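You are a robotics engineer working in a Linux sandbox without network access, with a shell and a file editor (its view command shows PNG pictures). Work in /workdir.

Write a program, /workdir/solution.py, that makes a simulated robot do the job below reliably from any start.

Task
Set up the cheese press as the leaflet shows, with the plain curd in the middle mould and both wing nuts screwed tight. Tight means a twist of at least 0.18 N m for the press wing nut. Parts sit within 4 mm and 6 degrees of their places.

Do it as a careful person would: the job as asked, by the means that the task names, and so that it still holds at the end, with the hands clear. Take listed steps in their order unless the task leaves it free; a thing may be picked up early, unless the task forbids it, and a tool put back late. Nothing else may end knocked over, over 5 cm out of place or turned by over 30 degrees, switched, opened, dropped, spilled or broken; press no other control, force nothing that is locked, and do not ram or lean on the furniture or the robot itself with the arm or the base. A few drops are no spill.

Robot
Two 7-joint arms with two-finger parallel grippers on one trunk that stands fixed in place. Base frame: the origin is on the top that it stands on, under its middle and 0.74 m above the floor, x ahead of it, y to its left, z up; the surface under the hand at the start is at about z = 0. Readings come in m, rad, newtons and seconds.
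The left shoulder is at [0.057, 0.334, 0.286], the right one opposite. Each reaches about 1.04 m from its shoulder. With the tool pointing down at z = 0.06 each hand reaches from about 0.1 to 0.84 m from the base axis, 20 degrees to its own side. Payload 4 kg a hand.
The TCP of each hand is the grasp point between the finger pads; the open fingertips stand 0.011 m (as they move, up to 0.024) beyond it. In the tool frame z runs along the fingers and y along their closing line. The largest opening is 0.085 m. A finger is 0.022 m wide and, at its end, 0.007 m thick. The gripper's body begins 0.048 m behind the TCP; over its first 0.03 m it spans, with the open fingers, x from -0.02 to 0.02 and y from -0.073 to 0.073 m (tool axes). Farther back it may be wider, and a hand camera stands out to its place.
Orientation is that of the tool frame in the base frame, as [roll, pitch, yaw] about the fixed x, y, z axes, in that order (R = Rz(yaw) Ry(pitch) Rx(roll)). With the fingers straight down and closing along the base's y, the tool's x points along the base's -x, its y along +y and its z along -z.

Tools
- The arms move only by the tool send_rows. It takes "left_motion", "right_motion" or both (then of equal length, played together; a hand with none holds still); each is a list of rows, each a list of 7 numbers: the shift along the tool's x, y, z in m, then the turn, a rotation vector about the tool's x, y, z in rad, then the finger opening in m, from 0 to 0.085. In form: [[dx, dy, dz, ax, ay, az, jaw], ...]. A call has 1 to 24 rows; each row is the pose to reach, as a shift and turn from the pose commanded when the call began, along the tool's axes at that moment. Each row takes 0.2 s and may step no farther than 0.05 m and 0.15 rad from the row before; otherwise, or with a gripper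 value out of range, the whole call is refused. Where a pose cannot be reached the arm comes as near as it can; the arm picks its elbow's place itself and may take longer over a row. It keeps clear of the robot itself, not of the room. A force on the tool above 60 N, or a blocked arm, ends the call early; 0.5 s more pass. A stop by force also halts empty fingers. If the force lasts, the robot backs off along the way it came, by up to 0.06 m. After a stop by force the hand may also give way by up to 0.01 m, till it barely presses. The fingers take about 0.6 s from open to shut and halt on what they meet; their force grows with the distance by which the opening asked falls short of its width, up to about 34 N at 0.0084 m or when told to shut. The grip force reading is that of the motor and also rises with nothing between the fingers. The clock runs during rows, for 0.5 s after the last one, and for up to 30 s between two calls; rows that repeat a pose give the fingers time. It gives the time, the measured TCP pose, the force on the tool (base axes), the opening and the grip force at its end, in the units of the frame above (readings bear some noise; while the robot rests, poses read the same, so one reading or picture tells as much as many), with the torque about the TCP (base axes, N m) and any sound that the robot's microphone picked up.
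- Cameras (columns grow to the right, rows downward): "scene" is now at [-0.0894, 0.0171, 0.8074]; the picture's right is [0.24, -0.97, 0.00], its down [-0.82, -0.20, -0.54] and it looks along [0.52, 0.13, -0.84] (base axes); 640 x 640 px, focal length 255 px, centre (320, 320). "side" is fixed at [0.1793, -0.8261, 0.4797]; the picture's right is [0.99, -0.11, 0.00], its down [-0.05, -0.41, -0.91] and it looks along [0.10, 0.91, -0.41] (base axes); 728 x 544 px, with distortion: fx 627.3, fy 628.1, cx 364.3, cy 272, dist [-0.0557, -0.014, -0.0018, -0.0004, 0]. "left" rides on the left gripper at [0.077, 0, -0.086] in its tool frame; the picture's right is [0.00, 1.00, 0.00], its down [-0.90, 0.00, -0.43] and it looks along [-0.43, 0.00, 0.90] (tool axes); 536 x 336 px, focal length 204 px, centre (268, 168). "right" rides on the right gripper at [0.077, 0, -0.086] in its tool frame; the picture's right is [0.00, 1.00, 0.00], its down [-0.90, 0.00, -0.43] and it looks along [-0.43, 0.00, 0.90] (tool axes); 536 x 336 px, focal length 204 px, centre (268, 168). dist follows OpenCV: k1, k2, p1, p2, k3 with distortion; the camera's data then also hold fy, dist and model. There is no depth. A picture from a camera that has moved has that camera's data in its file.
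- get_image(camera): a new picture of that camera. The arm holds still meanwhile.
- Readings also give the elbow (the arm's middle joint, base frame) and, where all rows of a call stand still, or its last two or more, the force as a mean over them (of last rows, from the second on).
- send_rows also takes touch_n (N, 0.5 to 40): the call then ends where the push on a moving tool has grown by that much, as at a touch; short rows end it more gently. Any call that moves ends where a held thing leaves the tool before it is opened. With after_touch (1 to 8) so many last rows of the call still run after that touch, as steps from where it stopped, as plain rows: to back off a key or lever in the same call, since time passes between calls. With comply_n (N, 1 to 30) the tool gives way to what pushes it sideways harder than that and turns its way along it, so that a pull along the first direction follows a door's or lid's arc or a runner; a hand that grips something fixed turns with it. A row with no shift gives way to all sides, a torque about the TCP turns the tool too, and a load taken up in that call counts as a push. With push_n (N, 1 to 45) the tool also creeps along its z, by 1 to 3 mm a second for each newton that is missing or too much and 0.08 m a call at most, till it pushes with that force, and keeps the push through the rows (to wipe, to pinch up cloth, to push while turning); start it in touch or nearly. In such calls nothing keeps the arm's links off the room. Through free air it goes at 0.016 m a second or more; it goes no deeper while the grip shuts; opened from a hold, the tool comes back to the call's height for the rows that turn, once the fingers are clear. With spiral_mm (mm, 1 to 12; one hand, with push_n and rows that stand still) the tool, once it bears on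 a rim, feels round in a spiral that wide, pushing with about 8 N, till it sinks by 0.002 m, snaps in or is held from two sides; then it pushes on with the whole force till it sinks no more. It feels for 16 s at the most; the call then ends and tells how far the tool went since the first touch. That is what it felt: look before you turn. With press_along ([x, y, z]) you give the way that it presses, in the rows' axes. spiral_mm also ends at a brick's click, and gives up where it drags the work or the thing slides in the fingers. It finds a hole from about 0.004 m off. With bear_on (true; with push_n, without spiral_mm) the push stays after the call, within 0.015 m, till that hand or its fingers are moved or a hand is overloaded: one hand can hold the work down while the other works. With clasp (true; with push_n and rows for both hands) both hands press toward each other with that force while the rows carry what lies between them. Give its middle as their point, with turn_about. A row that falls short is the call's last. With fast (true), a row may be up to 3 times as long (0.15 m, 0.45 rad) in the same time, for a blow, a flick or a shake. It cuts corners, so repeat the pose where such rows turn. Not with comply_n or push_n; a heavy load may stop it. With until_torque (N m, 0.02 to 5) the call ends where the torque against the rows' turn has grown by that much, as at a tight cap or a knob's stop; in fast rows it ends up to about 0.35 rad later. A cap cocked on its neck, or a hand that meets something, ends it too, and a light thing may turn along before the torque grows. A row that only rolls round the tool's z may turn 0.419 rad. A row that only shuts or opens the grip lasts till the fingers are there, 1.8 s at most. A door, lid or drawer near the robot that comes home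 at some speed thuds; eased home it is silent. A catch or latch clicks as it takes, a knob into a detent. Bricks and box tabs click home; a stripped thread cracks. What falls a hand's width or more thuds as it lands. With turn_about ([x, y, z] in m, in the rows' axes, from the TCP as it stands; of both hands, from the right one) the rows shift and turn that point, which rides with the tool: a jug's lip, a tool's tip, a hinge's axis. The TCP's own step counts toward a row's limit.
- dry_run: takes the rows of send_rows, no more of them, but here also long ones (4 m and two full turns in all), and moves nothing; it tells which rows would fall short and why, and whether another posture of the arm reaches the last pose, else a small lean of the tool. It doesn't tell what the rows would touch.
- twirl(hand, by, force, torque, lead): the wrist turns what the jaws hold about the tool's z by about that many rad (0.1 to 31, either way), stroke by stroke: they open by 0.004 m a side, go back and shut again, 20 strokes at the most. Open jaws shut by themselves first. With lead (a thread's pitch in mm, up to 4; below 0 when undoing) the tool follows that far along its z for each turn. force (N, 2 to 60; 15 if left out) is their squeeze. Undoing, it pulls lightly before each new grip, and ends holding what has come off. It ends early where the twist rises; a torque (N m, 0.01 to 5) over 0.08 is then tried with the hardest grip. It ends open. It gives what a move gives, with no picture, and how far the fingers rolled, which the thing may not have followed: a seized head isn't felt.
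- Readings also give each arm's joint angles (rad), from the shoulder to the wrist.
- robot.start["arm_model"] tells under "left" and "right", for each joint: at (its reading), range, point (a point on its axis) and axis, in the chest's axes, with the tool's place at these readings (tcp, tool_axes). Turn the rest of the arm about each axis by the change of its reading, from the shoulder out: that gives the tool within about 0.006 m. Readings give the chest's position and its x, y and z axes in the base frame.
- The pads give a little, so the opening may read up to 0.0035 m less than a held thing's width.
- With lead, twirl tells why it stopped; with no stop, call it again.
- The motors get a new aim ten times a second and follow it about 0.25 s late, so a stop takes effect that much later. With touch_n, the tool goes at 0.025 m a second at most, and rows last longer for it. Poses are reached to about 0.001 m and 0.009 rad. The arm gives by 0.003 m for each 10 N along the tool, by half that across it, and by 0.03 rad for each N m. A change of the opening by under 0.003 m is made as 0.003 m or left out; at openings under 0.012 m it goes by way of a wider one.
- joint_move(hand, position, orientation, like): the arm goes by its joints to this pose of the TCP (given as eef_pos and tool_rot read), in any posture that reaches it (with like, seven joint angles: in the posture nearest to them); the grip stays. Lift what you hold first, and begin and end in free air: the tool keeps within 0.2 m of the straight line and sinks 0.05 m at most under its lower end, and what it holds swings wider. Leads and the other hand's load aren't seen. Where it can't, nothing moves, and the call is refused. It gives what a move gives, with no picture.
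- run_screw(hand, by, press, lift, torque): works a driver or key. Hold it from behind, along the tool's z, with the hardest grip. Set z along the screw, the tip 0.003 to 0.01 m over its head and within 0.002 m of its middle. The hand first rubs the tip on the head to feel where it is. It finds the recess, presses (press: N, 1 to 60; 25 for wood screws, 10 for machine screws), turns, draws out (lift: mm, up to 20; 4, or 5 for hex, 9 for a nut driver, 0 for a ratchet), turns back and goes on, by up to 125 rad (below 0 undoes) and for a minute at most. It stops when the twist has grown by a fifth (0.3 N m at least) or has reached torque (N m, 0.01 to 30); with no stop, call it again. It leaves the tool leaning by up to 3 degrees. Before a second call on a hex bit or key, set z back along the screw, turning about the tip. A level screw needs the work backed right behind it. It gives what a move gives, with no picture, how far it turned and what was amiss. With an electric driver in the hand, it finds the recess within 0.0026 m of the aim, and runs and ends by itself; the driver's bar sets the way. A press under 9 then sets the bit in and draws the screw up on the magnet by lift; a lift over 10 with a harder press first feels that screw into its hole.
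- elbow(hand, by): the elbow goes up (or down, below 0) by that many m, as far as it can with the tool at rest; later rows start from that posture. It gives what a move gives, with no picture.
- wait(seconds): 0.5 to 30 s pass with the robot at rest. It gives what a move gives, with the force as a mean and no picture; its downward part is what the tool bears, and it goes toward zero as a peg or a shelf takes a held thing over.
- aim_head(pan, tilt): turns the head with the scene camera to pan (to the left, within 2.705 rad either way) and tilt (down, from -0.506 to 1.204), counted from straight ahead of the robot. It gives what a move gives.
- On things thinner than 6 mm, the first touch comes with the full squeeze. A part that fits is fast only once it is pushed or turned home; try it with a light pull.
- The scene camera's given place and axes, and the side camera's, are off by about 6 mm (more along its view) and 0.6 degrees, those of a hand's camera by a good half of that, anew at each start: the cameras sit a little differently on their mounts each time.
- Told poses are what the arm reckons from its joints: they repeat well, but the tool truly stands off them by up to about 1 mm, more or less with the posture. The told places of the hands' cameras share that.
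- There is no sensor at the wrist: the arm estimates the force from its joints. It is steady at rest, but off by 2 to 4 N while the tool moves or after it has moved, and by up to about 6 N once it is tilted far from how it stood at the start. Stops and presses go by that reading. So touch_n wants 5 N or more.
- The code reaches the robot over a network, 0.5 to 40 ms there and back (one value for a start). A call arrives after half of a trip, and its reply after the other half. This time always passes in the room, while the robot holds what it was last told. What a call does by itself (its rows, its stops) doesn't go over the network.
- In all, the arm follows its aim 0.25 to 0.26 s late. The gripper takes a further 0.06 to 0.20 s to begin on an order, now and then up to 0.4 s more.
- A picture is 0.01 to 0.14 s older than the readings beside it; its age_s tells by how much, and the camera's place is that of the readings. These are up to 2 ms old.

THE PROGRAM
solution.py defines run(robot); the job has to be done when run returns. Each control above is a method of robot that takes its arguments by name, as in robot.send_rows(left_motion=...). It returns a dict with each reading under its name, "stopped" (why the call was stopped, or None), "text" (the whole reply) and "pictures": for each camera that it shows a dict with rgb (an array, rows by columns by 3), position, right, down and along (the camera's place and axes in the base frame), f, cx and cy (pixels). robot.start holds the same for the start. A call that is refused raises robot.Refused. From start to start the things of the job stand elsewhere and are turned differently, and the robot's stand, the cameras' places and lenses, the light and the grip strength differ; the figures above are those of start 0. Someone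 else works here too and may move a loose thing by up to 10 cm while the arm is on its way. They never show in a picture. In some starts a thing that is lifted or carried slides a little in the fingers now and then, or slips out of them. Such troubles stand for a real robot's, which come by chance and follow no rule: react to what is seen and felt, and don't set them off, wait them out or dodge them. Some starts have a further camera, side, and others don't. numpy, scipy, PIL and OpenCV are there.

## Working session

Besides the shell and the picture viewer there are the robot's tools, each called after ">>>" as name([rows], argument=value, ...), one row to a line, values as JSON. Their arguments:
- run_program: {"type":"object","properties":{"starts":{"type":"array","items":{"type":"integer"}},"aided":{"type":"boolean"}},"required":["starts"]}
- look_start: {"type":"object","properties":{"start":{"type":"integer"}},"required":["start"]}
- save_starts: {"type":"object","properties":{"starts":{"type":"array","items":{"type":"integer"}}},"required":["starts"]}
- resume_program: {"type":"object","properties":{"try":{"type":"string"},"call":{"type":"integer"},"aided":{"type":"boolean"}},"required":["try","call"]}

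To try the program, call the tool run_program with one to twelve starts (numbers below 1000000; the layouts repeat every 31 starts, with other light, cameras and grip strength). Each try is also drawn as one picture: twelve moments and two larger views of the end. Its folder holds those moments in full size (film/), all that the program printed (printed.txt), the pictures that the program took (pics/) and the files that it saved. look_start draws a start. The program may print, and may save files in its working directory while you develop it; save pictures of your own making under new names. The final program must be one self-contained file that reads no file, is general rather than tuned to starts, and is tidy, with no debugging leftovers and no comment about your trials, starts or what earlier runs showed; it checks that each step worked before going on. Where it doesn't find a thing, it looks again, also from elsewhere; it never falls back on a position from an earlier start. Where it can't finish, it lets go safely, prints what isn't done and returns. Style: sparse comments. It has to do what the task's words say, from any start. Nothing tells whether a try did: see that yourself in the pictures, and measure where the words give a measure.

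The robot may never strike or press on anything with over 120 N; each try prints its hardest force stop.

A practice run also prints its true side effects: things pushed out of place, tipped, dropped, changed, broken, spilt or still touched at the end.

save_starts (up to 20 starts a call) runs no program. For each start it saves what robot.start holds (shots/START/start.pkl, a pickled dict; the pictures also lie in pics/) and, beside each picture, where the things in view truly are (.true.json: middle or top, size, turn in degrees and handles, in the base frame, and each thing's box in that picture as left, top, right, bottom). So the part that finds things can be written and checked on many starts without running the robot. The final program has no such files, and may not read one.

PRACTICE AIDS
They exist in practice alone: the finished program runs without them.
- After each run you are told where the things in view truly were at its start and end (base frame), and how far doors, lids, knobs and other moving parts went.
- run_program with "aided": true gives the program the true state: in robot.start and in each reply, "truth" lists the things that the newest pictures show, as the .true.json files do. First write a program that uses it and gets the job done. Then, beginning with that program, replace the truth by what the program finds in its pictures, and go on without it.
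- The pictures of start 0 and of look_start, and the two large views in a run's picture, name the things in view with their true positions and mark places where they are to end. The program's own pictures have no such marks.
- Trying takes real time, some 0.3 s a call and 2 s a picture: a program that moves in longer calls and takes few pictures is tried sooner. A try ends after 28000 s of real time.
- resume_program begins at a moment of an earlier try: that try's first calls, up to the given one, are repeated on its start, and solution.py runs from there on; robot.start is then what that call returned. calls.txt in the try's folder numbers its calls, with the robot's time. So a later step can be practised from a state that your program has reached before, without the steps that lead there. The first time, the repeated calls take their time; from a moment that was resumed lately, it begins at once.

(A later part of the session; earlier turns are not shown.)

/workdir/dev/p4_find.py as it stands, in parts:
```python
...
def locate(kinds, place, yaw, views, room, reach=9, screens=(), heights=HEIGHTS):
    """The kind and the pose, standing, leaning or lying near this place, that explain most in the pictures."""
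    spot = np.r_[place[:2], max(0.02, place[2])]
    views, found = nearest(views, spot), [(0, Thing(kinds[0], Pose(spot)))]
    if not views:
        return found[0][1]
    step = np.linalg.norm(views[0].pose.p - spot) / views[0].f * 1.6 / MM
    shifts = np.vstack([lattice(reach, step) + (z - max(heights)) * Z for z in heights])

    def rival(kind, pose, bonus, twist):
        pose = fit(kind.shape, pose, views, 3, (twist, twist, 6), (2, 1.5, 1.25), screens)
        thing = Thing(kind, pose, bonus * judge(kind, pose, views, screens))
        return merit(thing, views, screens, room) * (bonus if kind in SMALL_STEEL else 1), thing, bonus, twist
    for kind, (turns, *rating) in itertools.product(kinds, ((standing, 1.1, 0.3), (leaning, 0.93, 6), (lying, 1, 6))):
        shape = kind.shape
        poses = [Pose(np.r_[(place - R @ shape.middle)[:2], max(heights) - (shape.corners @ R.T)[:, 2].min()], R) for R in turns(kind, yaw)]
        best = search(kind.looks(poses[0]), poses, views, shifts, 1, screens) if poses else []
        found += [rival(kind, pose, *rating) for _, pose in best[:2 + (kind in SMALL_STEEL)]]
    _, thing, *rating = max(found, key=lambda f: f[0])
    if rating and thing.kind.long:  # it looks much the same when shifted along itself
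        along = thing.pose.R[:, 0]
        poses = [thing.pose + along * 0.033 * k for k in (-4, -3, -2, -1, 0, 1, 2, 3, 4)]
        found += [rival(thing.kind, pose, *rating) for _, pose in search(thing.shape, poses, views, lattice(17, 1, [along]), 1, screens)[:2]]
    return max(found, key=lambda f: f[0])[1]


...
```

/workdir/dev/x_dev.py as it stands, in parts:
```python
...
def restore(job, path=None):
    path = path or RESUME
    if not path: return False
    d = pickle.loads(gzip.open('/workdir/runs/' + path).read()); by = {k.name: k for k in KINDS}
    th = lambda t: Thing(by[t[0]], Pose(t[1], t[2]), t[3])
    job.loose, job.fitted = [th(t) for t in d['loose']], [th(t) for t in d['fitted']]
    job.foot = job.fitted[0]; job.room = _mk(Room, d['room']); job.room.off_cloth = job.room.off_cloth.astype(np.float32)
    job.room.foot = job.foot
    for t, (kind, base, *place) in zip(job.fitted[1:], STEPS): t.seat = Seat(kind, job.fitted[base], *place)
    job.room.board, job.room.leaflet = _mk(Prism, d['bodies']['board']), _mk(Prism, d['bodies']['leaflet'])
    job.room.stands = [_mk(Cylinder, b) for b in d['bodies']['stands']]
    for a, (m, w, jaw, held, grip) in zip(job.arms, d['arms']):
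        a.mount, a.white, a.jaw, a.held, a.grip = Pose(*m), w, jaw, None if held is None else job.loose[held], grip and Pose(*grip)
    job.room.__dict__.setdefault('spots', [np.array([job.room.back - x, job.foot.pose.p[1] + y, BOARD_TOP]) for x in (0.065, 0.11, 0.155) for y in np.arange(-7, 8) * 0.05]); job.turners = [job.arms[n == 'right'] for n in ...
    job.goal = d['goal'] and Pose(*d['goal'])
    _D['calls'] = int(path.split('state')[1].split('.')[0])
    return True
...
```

```bash
cd /workdir; cat > /tmp/w/e7.py <<'EOF'
import sys; sys.path.insert(0,'/workdir')
from dev.ed import ed
ed('p4_find.py','''    for kind, (turns, *rating) in itertools.product(kinds, ((standing, 1.1, 0.3), (leaning, 0.93, 6), (lying, 1, 6))):
''','''    ways = (standing, 1.1, 0.3), (leaning, 1.03 if kinds[0].long else 0.93, 6), (lying, 1, 6)
    for kind, (turns, *rating) in itertools.product(kinds, ways):
''')
EOF
python /tmp/w/e7.py; ./py /tmp/w/t_insp.py 041_start2065:214,228,322 041_start2070:136,158,185 041_start2028:135,51,89 041_start2053:818,50 2>&1 | grep -v "^    ->"; cat dev/bench1.py | head -30; ./mk dev/x_dev.py
```

```text
041_start2065 214   seen draining plate 0.54 moved [ -2.85 -10.3   -1.07] z 19.3 tilt 0.1
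      seen draining plate 0.70 moved [-3.02 55.64 -1.91] z 19.3 tilt 0.9
041_start2065 228   seen draining plate 0.62 moved [-0.02 -1.17 -1.64] z 18.4 tilt 0.1
      seen draining plate 0.70 moved [-0.03 61.36 -2.71] z 18.2 tilt 1.1
041_start2065 322   seen draining plate 0.40 moved [ 0.88  3.57 -3.11] z 24.7 tilt 0.4
      seen draining plate 0.54 moved [ 2.4  69.25 -6.68] z 23.4 tilt 0.7
041_start2070 136   seen draining plate 0.53 moved [-1.64 -5.88 -2.28] z 20.2 tilt 0.0
      seen draining plate 0.75 moved [ 1.66 59.23  0.14] z 23.2 tilt 9.0
041_start2070 158   seen draining plate 0.49 moved [ 3.99 -0.06  0.73] z 21.4 tilt 0.2
      seen draining plate 0.65 moved [ 3.32 66.39  0.1 ] z 23.0 tilt 9.7
041_start2070 185   seen draining plate 0.33 moved [-1.7  11.23  0.86] z 7.8 tilt 0.4
      seen draining plate 0.73 moved [-0.73 66.22  0.41] z 7.4 tilt 0.5
041_start2028 135   seen whey pan 0.75 moved [-0.34  0.74 -1.31] z 7.7 tilt 0.7
      seen whey pan 0.75 moved [-0.48  1.14 -1.74] z 7.7 tilt 0.8
041_start2028 51   seen whey pan 0.84 moved [ 0.19  0.58 -1.29] z 7.6 tilt 0.9
      seen whey pan 0.85 moved [ 0.14  0.5  -1.34] z 7.8 tilt 1.4
041_start2028 89   seen whey pan 0.83 moved [ 0.1   0.89 -1.07] z 7.3 tilt 0.6
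      seen whey pan 0.85 moved [ 0.03  0.69 -1.07] z 7.9 tilt 1.2
041_start2053 818   seen red bar 0.91 moved [-0.18 -0.68  1.29] z 18.5 tilt 0.4
      seen red bar 0.91 moved [-0.22 -0.79  1.23] z 18.4 tilt 0.4
Traceback (most recent call last):
  File "/tmp/w/t_insp.py", line 8, in <module>
    L=[load_snap(d,s) for s in S if s['name'].startswith('see') and s['call']==c]; name=[s['name'] for s in S if s['name'].startswith('see') and s['call']==c][0][4:]
                                                                                        ~~~~~~~~~~~~~~~~~~~~~~~~~~~~~~~~~~~~~~~~~~~~~~~~~~~~~~~~~~~~~~~~~~~~~~^^^
IndexError: list index out of range
from dev.bench0 import *
import multiprocessing as mp
NUTS={2,4,6,7,11,14,16,17,21,24,25,26,29,31,35,36,38,41,45,46,48,49,51}; FALSE={3,5,9,13,20,34,40,53,54}
small=[b for b in B if b['kind'] in ('spring','wing nut')]
for i,b in enumerate(small): b['label']='wing nut' if i in NUTS else 'none' if i in FALSE else 'spring'
for b in B:
    b.setdefault('label',b['kind'])
by={k.name:k for k in KINDS}
def survey(run,cache={}):
    if run not in cache:
        d=glob.glob('runs/024_start'+run)[0]; cache.clear()
        cache[run]=[load_snap(d,s)[0] for s in pickle.load(open(d+'/snaps.pkl','rb')) if s['name']=='survey']
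    return cache[run]
def hyps(kind,place,yaw,views,reach=9):
    shape, spot = kind.shape, np.r_[place[:2], max(0.02, place[2])]
    views=nearest(views,spot); out=[]
    step = np.linalg.norm(views[0].pose.p - spot) / views[0].f * 1.6 / MM
    shifts = np.vstack([lattice(reach, step) + z * MM * Z for z in np.array([0, 4, 8, 13, 18])])
    G=[glitter(v) for v in views]
    for name,(turns, twist) in dict(stand=(standing, 0.3), lean=(leaning, 6), lie=(lying, 6)).items():
        poses = [Pose(np.r_[(place - R @ shape.middle)[:2], -(shape.corners @ R.T)[:, 2].min()], R) for R in turns(kind, yaw)]
        for _, pose in search(shape, poses, views, shifts, 1)[:2]:
            pose = fit(shape, pose, views, 3, (twist, twist, 6), (2, 1.5, 1.25))
            mass=sum(v.edges(shape,v.pose.inv*pose)[3].sum() for v in views)
            P=pose(shape.core); g=np.mean([gl[v.cells(v.project(P))].mean() for v,gl in zip(views,G)])
            tints=np.vstack([v.tint[v.cells(v.project(P))] for v in views])
            out.append(dict(kind=kind.name,how=name,tilt=pose.tilt/DEG,low=pose(shape.corners)[:,2].min()/MM,p=pose(shape.middle),sup=support(shape,pose,views),mass=mass,glit=g,col=likeness(tints,kind.tint).mean(),judge=judge(kind,pose,views)))
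    return out
def work(i):
    b=B[i]; k=by[b['kind']]; kinds=SMALL_STEEL if k in SMALL_STEEL else (k,); m=b['pose'](k.shape.middle)
2013 solution.py
```

```bash
cd /workdir; sed -i 's/(leaning, 1.03 if kinds\[0\].long else 0.93, 6)/(leaning, 1 if kinds[0].long else 0.93, 6)/' dev/p4_find.py; ./mk dev/x_dev.py
```

```text
2013 solution.py
```

>>> run_program(starts=[2045,2070,3008,3009,3010,3013,3015,3017,3018,3019,3022,3024])

```text
start 2045: the program ran to its end; ended at 2779 s after 1792 calls; force stops 0; side effects: none; picture: runs/043_start2045/film.png
truly, at the start (base frame, m): cheese press foot middle [0.38, 0.0, 0.088], turned -90.0 degrees; whey pan middle [0.495, 0.275, 0.014], turned -90.0 degrees; draining plate middle [0.384, 0.302, 0.016], turned 93.0 degrees; cheese mould middle [0.495, -0.21, 0.03], turned -90.0 degrees; chilli curd middle [0.415, -0.295, 0.021], turned -90.0 degrees; cheese follower middle [0.365, -0.221, 0.024], turned 111.0 degrees; cheese mould middle [0.495, -0.295, 0.03], turned -90.0 degrees; plain curd middle [0.424, -0.387, 0.021], turned -176.0 degrees; cheese follower middle [0.335, -0.295, 0.024], turned -90.0 degrees; cheese mould middle [0.508, -0.391, 0.03], turned 22.0 degrees; herb curd middle [0.469, -0.14, 0.021], turned -168.0 degrees; cheese follower middle [0.335, -0.38, 0.024], turned -90.0 degrees; wooden press bar middle [0.312, 0.27, 0.025], turned -90.0 degrees; red press bar middle [0.252, 0.27, 0.022], turned -90.0 degrees; press spring middle [0.169, -0.079, 0.012], turned 44.0 degrees; brass press washer middle [0.255, -0.196, 0.017], turned -90.0 degrees
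truly, at the end (base frame, m): cheese press foot middle [0.379, 0.0, 0.088], turned -90.0 degrees; whey pan middle [0.38, -0.001, 0.037], turned -90.0 degrees; draining plate middle [0.379, -0.001, 0.043], turned -90.0 degrees; cheese mould middle [0.379, 0.065, 0.069], turned -61.0 degrees; chilli curd middle [0.379, 0.066, 0.064], turned -79.0 degrees; cheese follower middle [0.379, 0.064, 0.093], turned 141.0 degrees; cheese mould middle [0.379, -0.001, 0.069], turned -45.0 degrees; plain curd middle [0.379, -0.001, 0.064], turned -132.0 degrees; cheese follower middle [0.38, -0.001, 0.093], turned -51.0 degrees; cheese mould middle [0.38, -0.066, 0.069], turned 71.0 degrees; herb curd middle [0.379, -0.065, 0.064], turned -151.0 degrees; cheese follower middle [0.38, -0.066, 0.093], turned -45.0 degrees; wooden press bar middle [0.379, 0.0, 0.116], turned -90.0 degrees; red press bar middle [0.38, 0.0, 0.151], turned -90.0 degrees; press spring middle [0.38, 0.129, 0.136], turned 83.0 degrees; brass press washer middle [0.38, 0.127, 0.158], turned -61.0 degrees

start 2070: the program ran to its end; ended at 1075 s after 871 calls; force stops 0; side effects: none; picture: runs/043_start2070/film.png
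truly, at the start (base frame, m): cheese press foot middle [0.38, 0.1, 0.088], turned -90.0 degrees; whey pan middle [0.495, 0.375, 0.014], turned -90.0 degrees; draining plate middle [0.405, 0.39, 0.016], turned -90.0 degrees; cheese mould middle [0.491, -0.072, 0.03], turned -97.0 degrees; chilli curd middle [0.371, -0.262, 0.021], turned -158.0 degrees; cheese follower middle [0.497, 0.016, 0.024], turned 8.0 degrees; cheese mould middle [0.486, -0.204, 0.03], turned -162.0 degrees; plain curd middle [0.394, -0.337, 0.019], turned -92.0 degrees; cheese follower middle [0.33, -0.337, 0.022], turned -71.0 degrees; cheese mould middle [0.526, -0.333, 0.027], turned 136.0 degrees; herb curd middle [0.4, -0.105, 0.021], turned -125.0 degrees; cheese follower middle [0.128, -0.145, 0.016], turned 154.0 degrees; wooden press bar middle [0.312, 0.37, 0.025], turned -90.0 degrees; red press bar middle [0.252, 0.37, 0.022], turned -90.0 degrees; press spring middle [0.151, 0.076, 0.012], turned 78.0 degrees; brass press washer middle [0.255, -0.096, 0.017], turned -90.0 degrees
truly, at the end (base frame, m): cheese press foot middle [0.38, 0.1, 0.088], turned -90.0 degrees; whey pan middle [0.381, 0.1, 0.038], turned -90.0 degrees; draining plate middle [0.381, 0.101, 0.044], turned -90.0 degrees; cheese mould middle [0.382, 0.167, 0.069], turned -112.0 degrees; chilli curd middle [0.381, 0.168, 0.065], turned -147.0 degrees; cheese follower middle [0.382, 0.167, 0.094], turned 23.0 degrees; cheese mould middle [0.382, 0.101, 0.069], turned -133.0 degrees; plain curd middle [0.382, 0.102, 0.065], turned -63.0 degrees; cheese follower middle [0.38, 0.036, 0.094], turned -27.0 degrees; cheese mould middle [0.38, 0.035, 0.069], turned -162.0 degrees; herb curd middle [0.382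, 0.034, 0.065], turned -122.0 degrees; cheese follower middle [0.382, 0.102, 0.094], turned -145.0 degrees; wooden press bar middle [0.381, 0.1, 0.117], turned -90.0 degrees; red press bar middle [0.381, 0.101, 0.152], turned -90.0 degrees; press spring middle [0.381, 0.228, 0.136], turned 53.0 degrees; brass press washer middle [0.38, 0.228, 0.158], turned -43.0 degrees
"solution.py", line 1239, in review
    for thing in found or [lost] * (judge(lost.kind, lost.pose, views, self.screens(lost)) > 0.3):
                          ~~~~~~~^~~~~~~~~~~~~~~~~~~~~~~~~~~~~~~~~~~~~~~~~~~~~~~~~~~~~~~~~~~~~~~~
TypeError: can't multiply sequence by non-int of type 'numpy.bool'

start 3008: the program ran to its end; ended at 1713 s after 1290 calls; force stops 0; side effects: none; picture: runs/043_start3008/film.png
truly, at the start (base frame, m): cheese press foot middle [0.38, 0.0, 0.088], turned -90.0 degrees; whey pan middle [0.495, 0.275, 0.014], turned -90.0 degrees; draining plate middle [0.415, 0.271, 0.016], turned 92.0 degrees; cheese mould middle [0.489, -0.186, 0.03], turned 59.0 degrees; chilli curd middle [0.399, -0.267, 0.021], turned -2.0 degrees; cheese follower middle [0.335, -0.21, 0.024], turned -90.0 degrees; cheese mould middle [0.495, -0.295, 0.03], turned -90.0 degrees; plain curd middle [0.406, -0.435, 0.019], turned 93.0 degrees; cheese follower middle [0.146, -0.198, 0.016], turned 41.0 degrees; cheese mould middle [0.495, -0.38, 0.03], turned -90.0 degrees; herb curd middle [0.415, -0.21, 0.021], turned -90.0 degrees; cheese follower middle [0.31, -0.29, 0.024], turned -156.0 degrees; wooden press bar middle [0.312, 0.27, 0.025], turned -90.0 degrees; red press bar middle [0.252, 0.27, 0.022], turned -90.0 degrees; press spring middle [0.161, 0.002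, 0.012], turned 82.0 degrees; brass press washer middle [0.255, -0.196, 0.017], turned -90.0 degrees
truly, at the end (base frame, m): cheese press foot middle [0.38, 0.0, 0.088], turned -90.0 degrees; whey pan middle [0.38, 0.001, 0.037], turned 90.0 degrees; draining plate middle [0.382, 0.0, 0.044], turned 90.0 degrees; cheese mould middle [0.382, 0.066, 0.069], turned 89.0 degrees; chilli curd middle [0.382, 0.067, 0.065], turned 14.0 degrees; cheese follower middle [0.383, 0.065, 0.094], turned -61.0 degrees; cheese mould middle [0.381, 0.0, 0.069], turned -46.0 degrees; plain curd middle [0.382, 0.0, 0.064], turned -170.0 degrees; cheese follower middle [0.382, -0.066, 0.093], turned 71.0 degrees; cheese mould middle [0.381, -0.066, 0.069], turned -45.0 degrees; herb curd middle [0.382, -0.066, 0.064], turned -79.0 degrees; cheese follower middle [0.382, 0.0, 0.093], turned -125.0 degrees; wooden press bar middle [0.38, -0.001, 0.116], turned -90.0 degrees; red press bar middle [0.38, 0.001, 0.151], turned -90.0 degrees; press spring middle [0.379, -0.127, 0.135], turned 54.0 degrees; brass press washer middle [0.381, 0.128, 0.157], turned -60.0 degrees

start 3009: the program ran to its end; ended at 424 s after 327 calls; force stops 0; side effects: none; picture: runs/043_start3009/film.png
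truly, at the start (base frame, m): cheese press foot middle [0.38, 0.0, 0.088], turned -90.0 degrees; whey pan middle [0.495, 0.275, 0.014], turned -90.0 degrees; draining plate middle [0.405, 0.29, 0.016], turned -90.0 degrees; cheese mould middle [0.495, -0.21, 0.03], turned -90.0 degrees; chilli curd middle [0.415, -0.295, 0.021], turned -90.0 degrees; cheese follower middle [0.484, -0.009, 0.024], turned -43.0 degrees; cheese mould middle [0.495, -0.295, 0.03], turned -90.0 degrees; plain curd middle [0.415, -0.38, 0.021], turned -90.0 degrees; cheese follower middle [0.335, -0.295, 0.024], turned -90.0 degrees; cheese mould middle [0.487, -0.427, 0.03], turned 77.0 degrees; herb curd middle [0.352, -0.221, 0.021], turned 88.0 degrees; cheese follower middle [0.322, -0.418, 0.024], turned 52.0 degrees; wooden press bar middle [0.312, 0.27, 0.025], turned -90.0 degrees; red press bar middle [0.252, 0.27, 0.022], turned -90.0 degrees; press spring middle [0.123, 0.028, 0.012], turned -29.0 degrees; brass press washer middle [0.255, -0.196, 0.017], turned -90.0 degrees
truly, at the end (base frame, m): cheese press foot middle [0.38, 0.0, 0.088], turned -90.0 degrees; whey pan middle [0.381, 0.0, 0.038], turned -90.0 degrees; draining plate middle [0.381, -0.001, 0.044], turned -90.0 degrees; cheese mould middle [0.38, 0.066, 0.07], turned -60.0 degrees; chilli curd middle [0.404, -0.27, 0.021], turned 154.0 degrees; cheese follower middle [0.484, -0.009, 0.024], turned -43.0 degrees; cheese mould middle [0.381, 0.0, 0.07], turned -45.0 degrees; plain curd middle [0.415, -0.38, 0.021], turned -90.0 degrees; cheese follower middle [0.335, -0.295, 0.024], turned -90.0 degrees; cheese mould middle [0.381, -0.066, 0.07], turned 124.0 degrees; herb curd middle [0.352, -0.221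, 0.021], turned 88.0 degrees; cheese follower middle [0.322, -0.418, 0.024], turned 52.0 degrees; wooden press bar middle [0.312, 0.27, 0.025], turned -90.0 degrees; red press bar middle [0.252, 0.27, 0.022], turned -90.0 degrees; press spring middle [0.123, 0.028, 0.012], turned -29.0 degrees; brass press washer middle [0.255, -0.196, 0.017], turned -90.0 degrees
"solution.py", line 1239, in review
    for thing in found or [lost] * (judge(lost.kind, lost.pose, views, self.screens(lost)) > 0.3):
                          ~~~~~~~^~~~~~~~~~~~~~~~~~~~~~~~~~~~~~~~~~~~~~~~~~~~~~~~~~~~~~~~~~~~~~~~
TypeError: can't multiply sequence by non-int of type 'numpy.bool'

start 3010: the program ran to its end; ended at 1758 s after 1314 calls; force stops 0; side effects: none; picture: runs/043_start3010/film.png
truly, at the start (base frame, m): cheese press foot middle [0.38, 0.0, 0.088], turned -90.0 degrees; whey pan middle [0.495, 0.275, 0.014], turned -90.0 degrees; draining plate middle [0.405, 0.29, 0.016], turned -90.0 degrees; cheese mould middle [0.495, -0.21, 0.03], turned -90.0 degrees; chilli curd middle [0.404, -0.272, 0.021], turned 119.0 degrees; cheese follower middle [0.335, -0.21, 0.024], turned -90.0 degrees; cheese mould middle [0.495, -0.295, 0.03], turned -90.0 degrees; plain curd middle [0.423, -0.367, 0.021], turned -36.0 degrees; cheese follower middle [0.335, -0.295, 0.024], turned -90.0 degrees; cheese mould middle [0.495, -0.38, 0.03], turned -90.0 degrees; herb curd middle [0.415, -0.21, 0.021], turned -90.0 degrees; cheese follower middle [0.345, -0.375, 0.024], turned 175.0 degrees; wooden press bar middle [0.312, 0.27, 0.025], turned -90.0 degrees; red press bar middle [0.252, 0.27, 0.022], turned -90.0 degrees; press spring middle [0.151, -0.09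, 0.012], turned -65.0 degrees; brass press washer middle [0.255, -0.196, 0.017], turned -90.0 degrees
truly, at the end (base frame, m): cheese press foot middle [0.375, -0.011, 0.088], turned -94.0 degrees; whey pan middle [0.376, -0.012, 0.037], turned -94.0 degrees; draining plate middle [0.377, -0.01, 0.043], turned -94.0 degrees; cheese mould middle [0.38, 0.056, 0.069], turned -64.0 degrees; chilli curd middle [0.379, 0.056, 0.065], turned 131.0 degrees; cheese follower middle [0.379, 0.056, 0.093], turned -63.0 degrees; cheese mould middle [0.376, -0.01, 0.069], turned -49.0 degrees; plain curd middle [0.375, -0.009, 0.064], turned -9.0 degrees; cheese follower middle [0.375, -0.01, 0.093], turned -48.0 degrees; cheese mould middle [0.372, -0.076, 0.069], turned -48.0 degrees; herb curd middle [0.373, -0.075, 0.064], turned -83.0 degrees; cheese follower middle [0.372, -0.076, 0.093], turned -144.0 degrees; wooden press bar middle [0.375, -0.01, 0.116], turned -94.0 degrees; red press bar middle [0.375, -0.011, 0.151], turned -94.0 degrees; press spring middle [0.367, -0.138, 0.135], turned -105.0 degrees; brass press washer middle [0.384, 0.116, 0.158], turned -65.0 degrees
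Not finished: the wing nuts are not tight

start 3013: the program ran to its end; ended at 1845 s after 1354 calls; force stops 0; side effects: none; picture: runs/043_start3013/film.png
truly, at the start (base frame, m): cheese press foot middle [0.38, 0.0, 0.088], turned -90.0 degrees; whey pan middle [0.495, 0.275, 0.014], turned -90.0 degrees; draining plate middle [0.405, 0.29, 0.016], turned -90.0 degrees; cheese mould middle [0.501, -0.181, 0.03], turned 34.0 degrees; chilli curd middle [0.428, -0.279, 0.021], turned 85.0 degrees; cheese follower middle [0.335, -0.21, 0.024], turned -90.0 degrees; cheese mould middle [0.495, -0.295, 0.03], turned -90.0 degrees; plain curd middle [0.424, -0.412, 0.021], turned 60.0 degrees; cheese follower middle [0.348, -0.29, 0.024], turned 35.0 degrees; cheese mould middle [0.493, -0.446, 0.026], turned -92.0 degrees; herb curd middle [0.415, -0.21, 0.021], turned -90.0 degrees; cheese follower middle [0.307, -0.424, 0.024], turned 78.0 degrees; wooden press bar middle [0.312, 0.27, 0.025], turned -90.0 degrees; red press bar middle [0.252, 0.27, 0.022], turned -90.0 degrees; press spring middle [0.123, -0.029, 0.012], turned -152.0 degrees; brass press washer middle [0.255, -0.196, 0.017], turned -90.0 degrees
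truly, at the end (base frame, m): cheese press foot middle [0.38, 0.0, 0.088], turned -90.0 degrees; whey pan middle [0.381, 0.001, 0.037], turned -90.0 degrees; draining plate middle [0.381, 0.002, 0.043], turned -90.0 degrees; cheese mould middle [0.381, 0.069, 0.069], turned 64.0 degrees; chilli curd middle [0.381, 0.069, 0.065], turned 105.0 degrees; cheese follower middle [0.381, 0.069, 0.094], turned -75.0 degrees; cheese mould middle [0.381, 0.003, 0.069], turned -75.0 degrees; plain curd middle [0.381, 0.003, 0.064], turned 105.0 degrees; cheese follower middle [0.382, 0.003, 0.093], turned 79.0 degrees; cheese mould middle [0.381, -0.064, 0.069], turned -16.0 degrees; herb curd middle [0.381, -0.063, 0.064], turned -77.0 degrees; cheese follower middle [0.38, -0.064, 0.093], turned 138.0 degrees; wooden press bar middle [0.38, 0.0, 0.116], turned -90.0 degrees; red press bar middle [0.38, 0.0, 0.151], turned -90.0 degrees; press spring middle [0.379, -0.128, 0.135], turned 172.0 degrees; brass press washer middle [0.381, 0.128, 0.158], turned -60.0 degrees

start 3015: the program ran to its end; ended at 1779 s after 1320 calls; force stops 0; side effects: none; picture: runs/043_start3015/film.png
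truly, at the start (base frame, m): cheese press foot middle [0.38, 0.0, 0.088], turned -90.0 degrees; whey pan middle [0.495, 0.275, 0.014], turned -90.0 degrees; draining plate middle [0.405, 0.29, 0.016], turned -90.0 degrees; cheese mould middle [0.495, -0.21, 0.03], turned -90.0 degrees; chilli curd middle [0.415, -0.295, 0.021], turned -90.0 degrees; cheese follower middle [0.335, -0.21, 0.024], turned -90.0 degrees; cheese mould middle [0.495, -0.295, 0.03], turned -90.0 degrees; plain curd middle [0.415, -0.38, 0.021], turned -90.0 degrees; cheese follower middle [0.328, -0.278, 0.024], turned -53.0 degrees; cheese mould middle [0.481, -0.365, 0.03], turned 179.0 degrees; herb curd middle [0.407, -0.221, 0.021], turned 46.0 degrees; cheese follower middle [0.072, -0.127, 0.016], turned 81.0 degrees; wooden press bar middle [0.312, 0.27, 0.025], turned -90.0 degrees; red press bar middle [0.252, 0.27, 0.022], turned -90.0 degrees; press spring middle [0.129, -0.012, 0.012], turned 111.0 degrees; brass press washer middle [0.255, -0.196, 0.017], turned -90.0 degrees
truly, at the end (base frame, m): cheese press foot middle [0.38, 0.0, 0.088], turned -90.0 degrees; whey pan middle [0.38, 0.0, 0.037], turned -90.0 degrees; draining plate middle [0.38, 0.0, 0.043], turned -90.0 degrees; cheese mould middle [0.38, 0.066, 0.069], turned -60.0 degrees; chilli curd middle [0.379, 0.066, 0.065], turned -56.0 degrees; cheese follower middle [0.38, 0.066, 0.094], turned -60.0 degrees; cheese mould middle [0.38, 0.0, 0.069], turned -45.0 degrees; plain curd middle [0.38, 0.001, 0.064], turned -50.0 degrees; cheese follower middle [0.38, 0.0, 0.093], turned -23.0 degrees; cheese mould middle [0.38, -0.066, 0.069], turned -137.0 degrees; herb curd middle [0.38, -0.066, 0.064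], turned 35.0 degrees; cheese follower middle [0.38, -0.066, 0.093], turned 111.0 degrees; wooden press bar middle [0.38, 0.0, 0.116], turned -90.0 degrees; red press bar middle [0.381, 0.0, 0.151], turned -90.0 degrees; press spring middle [0.381, 0.129, 0.136], turned 156.0 degrees; brass press washer middle [0.381, 0.128, 0.158], turned -61.0 degrees

start 3017: the program ran to its end; ended at 1665 s after 1246 calls; force stops 0; side effects: none; picture: runs/043_start3017/film.png
truly, at the start (base frame, m): cheese press foot middle [0.38, 0.0, 0.088], turned -90.0 degrees; whey pan middle [0.491, 0.257, 0.014], turned -92.0 degrees; draining plate middle [0.405, 0.29, 0.016], turned -90.0 degrees; cheese mould middle [0.495, -0.21, 0.03], turned -90.0 degrees; chilli curd middle [0.416, -0.317, 0.021], turned -15.0 degrees; cheese follower middle [0.496, -0.123, 0.024], turned 159.0 degrees; cheese mould middle [0.495, -0.295, 0.03], turned -90.0 degrees; plain curd middle [0.415, -0.38, 0.021], turned -90.0 degrees; cheese follower middle [0.335, -0.295, 0.024], turned -90.0 degrees; cheese mould middle [0.496, -0.393, 0.03], turned -97.0 degrees; herb curd middle [0.341, -0.205, 0.021], turned 24.0 degrees; cheese follower middle [0.343, -0.399, 0.024], turned 11.0 degrees; wooden press bar middle [0.312, 0.27, 0.025], turned -90.0 degrees; red press bar middle [0.252, 0.27, 0.022], turned -90.0 degrees; press spring middle [0.14, -0.056, 0.012], turned 56.0 degrees; brass press washer middle [0.255, -0.196, 0.017], turned -90.0 degrees
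truly, at the end (base frame, m): cheese press foot middle [0.38, 0.0, 0.088], turned -90.0 degrees; whey pan middle [0.38, 0.0, 0.037], turned -91.0 degrees; draining plate middle [0.38, 0.0, 0.043], turned -90.0 degrees; cheese mould middle [0.381, 0.065, 0.069], turned -60.0 degrees; chilli curd middle [0.381, 0.065, 0.065], turned 11.0 degrees; cheese follower middle [0.382, 0.065, 0.093], turned -172.0 degrees; cheese mould middle [0.381, 0.0, 0.069], turned -46.0 degrees; plain curd middle [0.38, 0.0, 0.064], turned -49.0 degrees; cheese follower middle [0.381, 0.001, 0.093], turned -45.0 degrees; cheese mould middle [0.38, -0.066, 0.069], turned -54.0 degrees; herb curd middle [0.381, -0.066, 0.064], turned 13.0 degrees; cheese follower middle [0.381, -0.066, 0.093], turned 71.0 degrees; wooden press bar middle [0.38, 0.0, 0.116], turned -90.0 degrees; red press bar middle [0.381, 0.0, 0.151], turned -90.0 degrees; press spring middle [0.38, -0.127, 0.135], turned 28.0 degrees; brass press washer middle [0.381, 0.128, 0.157], turned -60.0 degrees

start 3018: the program ran to its end; ended at 1643 s after 1214 calls; force stops 0; side effects: none; picture: runs/043_start3018/film.png
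truly, at the start (base frame, m): cheese press foot middle [0.38, 0.0, 0.088], turned -90.0 degrees; whey pan middle [0.495, 0.275, 0.014], turned -90.0 degrees; draining plate middle [0.405, 0.29, 0.016], turned -90.0 degrees; cheese mould middle [0.495, -0.21, 0.03], turned -90.0 degrees; chilli curd middle [0.415, -0.295, 0.021], turned -90.0 degrees; cheese follower middle [0.491, -0.108, 0.024], turned -31.0 degrees; cheese mould middle [0.514, -0.3, 0.03], turned 86.0 degrees; plain curd middle [0.415, -0.38, 0.021], turned -90.0 degrees; cheese follower middle [0.164, -0.13, 0.016], turned 119.0 degrees; cheese mould middle [0.495, -0.38, 0.03], turned -90.0 degrees; herb curd middle [0.415, -0.21, 0.021], turned -90.0 degrees; cheese follower middle [0.33, -0.239, 0.024], turned 149.0 degrees; wooden press bar middle [0.312, 0.27, 0.025], turned -90.0 degrees; red press bar middle [0.252, 0.27, 0.022], turned -90.0 degrees; press spring middle [0.205, 0.012, 0.012], turned 85.0 degrees; brass press washer middle [0.255, -0.196, 0.017], turned -90.0 degrees
truly, at the end (base frame, m): cheese press foot middle [0.38, 0.0, 0.088], turned -90.0 degrees; whey pan middle [0.38, 0.001, 0.037], turned -90.0 degrees; draining plate middle [0.38, 0.001, 0.043], turned -90.0 degrees; cheese mould middle [0.38, 0.067, 0.069], turned -60.0 degrees; chilli curd middle [0.379, 0.068, 0.065], turned -56.0 degrees; cheese follower middle [0.38, 0.067, 0.094], turned -16.0 degrees; cheese mould middle [0.38, 0.002, 0.069], turned 132.0 degrees; plain curd middle [0.38, 0.002, 0.064], turned -49.0 degrees; cheese follower middle [0.38, -0.064, 0.093], turned 149.0 degrees; cheese mould middle [0.38, -0.064, 0.069], turned -45.0 degrees; herb curd middle [0.38, -0.064, 0.064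], turned -79.0 degrees; cheese follower middle [0.38, 0.002, 0.093], turned 179.0 degrees; wooden press bar middle [0.381, 0.0, 0.116], turned -90.0 degrees; red press bar middle [0.38, 0.001, 0.151], turned -90.0 degrees; press spring middle [0.379, -0.127, 0.135], turned 39.0 degrees; brass press washer middle [0.381, 0.128, 0.158], turned -60.0 degrees

start 3019: the program ran to its end; ended at 1611 s after 1164 calls; force stops 0; side effects: none; picture: runs/043_start3019/film.png
truly, at the start (base frame, m): cheese press foot middle [0.33, 0.0, 0.088], turned -90.0 degrees; whey pan middle [0.445, 0.275, 0.014], turned -90.0 degrees; draining plate middle [0.355, 0.29, 0.016], turned -90.0 degrees; cheese mould middle [0.445, -0.21, 0.03], turned -90.0 degrees; chilli curd middle [0.365, -0.295, 0.021], turned -90.0 degrees; cheese follower middle [0.31, -0.197, 0.024], turned 176.0 degrees; cheese mould middle [0.464, -0.302, 0.03], turned -103.0 degrees; plain curd middle [0.365, -0.38, 0.021], turned -90.0 degrees; cheese follower middle [0.003, -0.098, 0.016], turned 118.0 degrees; cheese mould middle [0.452, -0.403, 0.03], turned -62.0 degrees; herb curd middle [0.375, -0.194, 0.021], turned -119.0 degrees; cheese follower middle [0.294, -0.333, 0.024], turned -52.0 degrees; wooden press bar middle [0.262, 0.27, 0.025], turned -90.0 degrees; red press bar middle [0.202, 0.27, 0.022], turned -90.0 degrees; press spring middle [0.196, 0.021, 0.02], turned -85.0 degrees; brass press washer middle [0.205, -0.196, 0.017], turned -90.0 degrees
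truly, at the end (base frame, m): cheese press foot middle [0.33, 0.0, 0.088], turned -90.0 degrees; whey pan middle [0.33, 0.0, 0.037], turned -90.0 degrees; draining plate middle [0.33, 0.001, 0.043], turned -90.0 degrees; cheese mould middle [0.331, 0.067, 0.069], turned -45.0 degrees; chilli curd middle [0.333, 0.068, 0.065], turned -80.0 degrees; cheese follower middle [0.331, 0.068, 0.094], turned -154.0 degrees; cheese mould middle [0.331, 0.002, 0.069], turned -58.0 degrees; plain curd middle [0.33, 0.002, 0.064], turned -63.0 degrees; cheese follower middle [0.332, -0.065, 0.093], turned 178.0 degrees; cheese mould middle [0.331, -0.065, 0.069], turned -17.0 degrees; herb curd middle [0.33, -0.064, 0.064], turned -118.0 degrees; cheese follower middle [0.332, 0.002, 0.093], turned -7.0 degrees; wooden press bar middle [0.331, 0.0, 0.116], turned -90.0 degrees; red press bar middle [0.331, 0.0, 0.151], turned -90.0 degrees; press spring middle [0.33, 0.127, 0.136], turned -73.0 degrees; brass press washer middle [0.33, 0.128, 0.158], turned -60.0 degrees

start 3022: the program ran to its end; ended at 1640 s after 1179 calls; force stops 0; side effects: none; picture: runs/043_start3022/film.png
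truly, at the start (base frame, m): cheese press foot middle [0.38, 0.05, 0.088], turned -90.0 degrees; whey pan middle [0.495, 0.325, 0.014], turned -90.0 degrees; draining plate middle [0.405, 0.34, 0.016], turned -90.0 degrees; cheese mould middle [0.495, -0.16, 0.03], turned -90.0 degrees; chilli curd middle [0.407, -0.233, 0.021], turned 44.0 degrees; cheese follower middle [0.335, -0.16, 0.024], turned -90.0 degrees; cheese mould middle [0.495, -0.245, 0.03], turned -90.0 degrees; plain curd middle [0.401, -0.309, 0.021], turned -121.0 degrees; cheese follower middle [0.171, -0.125, 0.016], turned 99.0 degrees; cheese mould middle [0.476, -0.319, 0.03], turned 70.0 degrees; herb curd middle [0.477, 0.015, 0.021], turned 73.0 degrees; cheese follower middle [0.334, -0.233, 0.024], turned 136.0 degrees; wooden press bar middle [0.302, 0.375, 0.023], turned 92.0 degrees; red press bar middle [0.252, 0.32, 0.022], turned -90.0 degrees; press spring middle [0.202, 0.088, 0.012], turned 30.0 degrees; brass press washer middle [0.255, -0.146, 0.017], turned -90.0 degrees
truly, at the end (base frame, m): cheese press foot middle [0.38, 0.05, 0.088], turned -90.0 degrees; whey pan middle [0.38, 0.05, 0.037], turned -90.0 degrees; draining plate middle [0.379, 0.051, 0.043], turned -90.0 degrees; cheese mould middle [0.379, 0.117, 0.069], turned -61.0 degrees; chilli curd middle [0.378, 0.117, 0.065], turned 54.0 degrees; cheese follower middle [0.379, 0.117, 0.093], turned -60.0 degrees; cheese mould middle [0.38, 0.051, 0.069], turned -61.0 degrees; plain curd middle [0.382, 0.051, 0.064], turned -99.0 degrees; cheese follower middle [0.38, 0.051, 0.093], turned 144.0 degrees; cheese mould middle [0.378, -0.015, 0.069], turned 101.0 degrees; herb curd middle [0.378, -0.014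, 0.064], turned 76.0 degrees; cheese follower middle [0.379, -0.014, 0.093], turned 165.0 degrees; wooden press bar middle [0.381, 0.051, 0.116], turned 90.0 degrees; red press bar middle [0.381, 0.05, 0.151], turned -90.0 degrees; press spring middle [0.381, 0.177, 0.136], turned 53.0 degrees; brass press washer middle [0.381, 0.178, 0.158], turned -46.0 degrees

start 3024: the program ran to its end; ended at 795 s after 630 calls; force stops 23, the hardest at 83 N; side effects: none; picture: runs/043_start3024/film.png
truly, at the start (base frame, m): cheese press foot middle [0.38, 0.1, 0.088], turned -90.0 degrees; whey pan middle [0.495, 0.375, 0.014], turned -90.0 degrees; draining plate middle [0.405, 0.39, 0.016], turned -90.0 degrees; cheese mould middle [0.495, -0.11, 0.03], turned -90.0 degrees; chilli curd middle [0.427, -0.205, 0.021], turned -70.0 degrees; cheese follower middle [0.335, -0.11, 0.024], turned -90.0 degrees; cheese mould middle [0.495, -0.195, 0.03], turned -90.0 degrees; plain curd middle [0.424, -0.307, 0.021], turned 113.0 degrees; cheese follower middle [0.157, -0.041, 0.016], turned -38.0 degrees; cheese mould middle [0.504, -0.346, 0.026], turned 161.0 degrees; herb curd middle [0.474, 0.05, 0.021], turned 8.0 degrees; cheese follower middle [0.346, -0.315, 0.024], turned -34.0 degrees; wooden press bar middle [0.312, 0.37, 0.025], turned -90.0 degrees; red press bar middle [0.252, 0.37, 0.022], turned -90.0 degrees; press spring middle [0.242, 0.146, 0.02], turned -146.0 degrees; brass press washer middle [0.255, -0.096, 0.017], turned -90.0 degrees
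truly, at the end (base frame, m): cheese press foot middle [0.38, 0.1, 0.088], turned -90.0 degrees; whey pan middle [0.381, 0.101, 0.038], turned 90.0 degrees; draining plate middle [0.381, 0.101, 0.044], turned -90.0 degrees; cheese mould middle [0.382, 0.168, 0.07], turned -105.0 degrees; chilli curd middle [0.427, -0.205, 0.021], turned -70.0 degrees; cheese follower middle [0.335, -0.11, 0.024], turned -90.0 degrees; cheese mould middle [0.43, -0.081, 0.03], turned -66.0 degrees; plain curd middle [0.424, -0.307, 0.021], turned 113.0 degrees; cheese follower middle [0.157, -0.041, 0.016], turned -38.0 degrees; cheese mould middle [0.381, 0.102, 0.07], turned -154.0 degrees; herb curd middle [0.474, 0.05, 0.021], turned 8.0 degrees; cheese follower middle [0.346, -0.315, 0.024], turned -34.0 degrees; wooden press bar middle [0.312, 0.37, 0.025], turned -90.0 degrees; red press bar middle [0.252, 0.37, 0.022], turned -90.0 degrees; press spring middle [0.242, 0.146, 0.02], turned -146.0 degrees; brass press washer middle [0.255, -0.096, 0.017], turned -90.0 degrees
Not finished: the mould and the parts after it are not in place
```

```bash
cd /workdir; ./tr 043 3024 | head -40; ./lg 3024 "== mould .-66" 45 150 | grep -vE "steady|dry"
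```

```text
--- 3024
  65   TROUBLE the whey pan has slid in the fingers 
  77   dry left hand would fall short: row 5, 6, 7, 8 (row 5: joint 6, 7 at its end (1 is at the shoulder); short by 0.021 m and 1
  78   dry left hand would fall short: row 5, 6, 7 (row 5: joint 6, 7 at its end (1 is at the shoulder); short by 0.022 m and 1.57
  79   dry left hand would fall short: row 5, 6, 7, 8 (row 5: joint 6, 7 at its end (1 is at the shoulder); short by 0.019 m and 1
  80   dry left hand would fall short: row 5, 6, 7 (row 5: joint 6, 7 at its end (1 is at the shoulder); short by 0.025 m and 1.78
  81   dry left hand would fall short: row 5, 6, 7 (row 5: joint 6, 7 at its end (1 is at the shoulder); short by 0.028 m and 1.99
  82   dry left hand would fall short: row 6, 7 (row 6: joint 6, 7 at its end (1 is at the shoulder); short by 0.023 m and 1.693 r
  83   dry left hand would fall short: row 5, 6 (row 5: joint 6, 7 at its end (1 is at the shoulder); short by 0.034 m and 1.937 r
  84   dry left hand would fall short: row 5, 6 (row 5: joint 6, 7 at its end (1 is at the shoulder); short by 0.038 m and 2.199 r
 254   TROUBLE row 6 (right hand): the held thing left the tool
 332   TROUBLE the mould is no longer there 
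 344   TROUBLE row 4 (right hand): the force on the tool passed its limit at 78 N (the readings are from after the stop)
 356   TROUBLE row 4 (right hand): the force on the tool passed its limit at 60 N (the readings are from after the stop)
 368   TROUBLE row 4 (right hand): the force on the tool passed its limit at 60 N (the readings are from after the stop)
 380   TROUBLE row 4 (right hand): the force on the tool passed its limit at 71 N (the readings are from after the stop)
 393   TROUBLE row 5 (right hand): the force on the tool passed its limit at 72 N (the readings are from after the stop)
 406   TROUBLE row 5 (right hand): the force on the tool passed its limit at 60 N (the readings are from after the stop)
 419   TROUBLE row 5 (right hand): the force on the tool passed its limit at 60 N (the readings are from after the stop)
 432   TROUBLE row 5 (right hand): the force on the tool passed its limit at 60 N (the readings are from after the stop)
 445   TROUBLE row 5 (right hand): the force on the tool passed its limit at 71 N (the readings are from after the stop)
 458   TROUBLE row 5 (right hand): the force on the tool passed its limit at 77 N (the readings are from after the stop)
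 471   TROUBLE row 5 (right hand): the force on the tool passed its limit at 70 N (the readings are from after the stop)
 484   TROUBLE row 5 (right hand): the force on the tool passed its limit at 60 N (the readings are from after the stop)
 497   TROUBLE row 5 (right hand): the force on the tool passed its limit at 60 N (the readings are from after the stop)
 510   TROUBLE row 5 (right hand): the force on the tool passed its limit at 83 N (the readings are from after the stop)
 523   TROUBLE row 5 (right hand): the force on the tool passed its limit at 72 N (the readings are from after the stop)
 536   TROUBLE row 5 (right hand): the force on the tool passed its limit at 60 N (the readings are from after the stop)
 549   TROUBLE row 5 (right hand): the force on the tool passed its limit at 71 N (the readings are from after the stop)
 562   TROUBLE row 5 (right hand): the force on the tool passed its limit at 60 N (the readings are from after the stop)
 575   TROUBLE row 5 (right hand): the force on the tool passed its limit at 79 N (the readings are from after the stop)
 588   TROUBLE row 5 (right hand): the force on the tool passed its limit at 60 N (the readings are from after the stop)
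 601   TROUBLE row 5 (right hand): the force on the tool passed its limit at 72 N (the readings are from after the stop)
 614   TROUBLE row 5 (right hand): the force on the tool passed its limit at 78 N (the readings are from after the stop)
 627   TROUBLE row 5 (right hand): the force on the tool passed its limit at 68 N (the readings are from after the stop)
 321 == mould [-66.   0.  12.]
 322   shift cost 58.8 ('right', array([-1., -4.,  0.]), '0', array([ 0.45, -0.12,  0.04]), '55')
 332   seen mould 0.25 moved [16.81  9.3   3.85] z 33.1 tilt 89.6
 332   there 0.11 support 0.16
 332   TROUBLE the mould is no longer there [(0.0851, 0.0), (0.0847, 0.1)]
 344    stop stopped in row 4 (right hand): the force on the tool passed its limit at 78 N (the readings are from after the stop); the commanded pose 
 344   TROUBLE stopped in row 4 (right hand): the force on the tool passed its limit at 78 N (the readings are from after the stop); the commanded pos
 356    stop stopped in row 4 (right hand): the force on the tool passed its limit at 60 N (the readings are from after the stop); the commanded pose 
 356   TROUBLE stopped in row 4 (right hand): the force on the tool passed its limit at 60 N (the readings are from after the stop); the commanded pos
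 368    stop stopped in row 4 (right hand): the force on the tool passed its limit at 60 N (the readings are from after the stop); the commanded pose 
 368   TROUBLE stopped in row 4 (right hand): the force on the tool passed its limit at 60 N (the readings are from after the stop); the commanded pos
 380    stop stopped in row 4 (right hand): the force on the tool passed its limit at 71 N (the readings are from after the stop); the commanded pose 
 380   TROUBLE stopped in row 4 (right hand): the force on the tool passed its limit at 71 N (the readings are from after the stop); the commanded pos
 393    stop stopped in row 5 (right hand): the force on the tool passed its limit at 72 N (the readings are from after the stop); the commanded pose 
 393   TROUBLE stopped in row 5 (right hand): the force on the tool passed its limit at 72 N (the readings are from after the stop); the commanded pos
 406    stop stopped in row 5 (right hand): the force on the tool passed its limit at 60 N (the readings are from after the stop); the commanded pose 
 406   TROUBLE stopped in row 5 (right hand): the force on the tool passed its limit at 60 N (the readings are from after the stop); the commanded pos
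 419    stop stopped in row 5 (right hand): the force on the tool passed its limit at 60 N (the readings are from after the stop); the commanded pose 
 419   TROUBLE stopped in row 5 (right hand): the force on the tool passed its limit at 60 N (the readings are from after the stop); the commanded pos
 432    stop stopped in row 5 (right hand): the force on the tool passed its limit at 60 N (the readings are from after the stop); the commanded pose 
 432   TROUBLE stopped in row 5 (right hand): the force on the tool passed its limit at 60 N (the readings are from after the stop); the commanded pos
 445    stop stopped in row 5 (right hand): the force on the tool passed its limit at 71 N (the readings are from after the stop); the commanded pose 
 445   TROUBLE stopped in row 5 (right hand): the force on the tool passed its limit at 71 N (the readings are from after the stop); the commanded pos
 458    stop stopped in row 5 (right hand): the force on the tool passed its limit at 77 N (the readings are from after the stop); the commanded pose 
 458   TROUBLE stopped in row 5 (right hand): the force on the tool passed its limit at 77 N (the readings are from after the stop); the commanded pos
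 471    stop stopped in row 5 (right hand): the force on the tool passed its limit at 70 N (the readings are from after the stop); the commanded pose 
 471   TROUBLE stopped in row 5 (right hand): the force on the tool passed its limit at 70 N (the readings are from after the stop); the commanded pos
 484    stop stopped in row 5 (right hand): the force on the tool passed its limit at 60 N (the readings are from after the stop); the commanded pose 
 484   TROUBLE stopped in row 5 (right hand): the force on the tool passed its limit at 60 N (the readings are from after the stop); the commanded pos
 497    stop stopped in row 5 (right hand): the force on the tool passed its limit at 60 N (the readings are from after the stop); the commanded pose 
 497   TROUBLE stopped in row 5 (right hand): the force on the tool passed its limit at 60 N (the readings are from after the stop); the commanded pos
```

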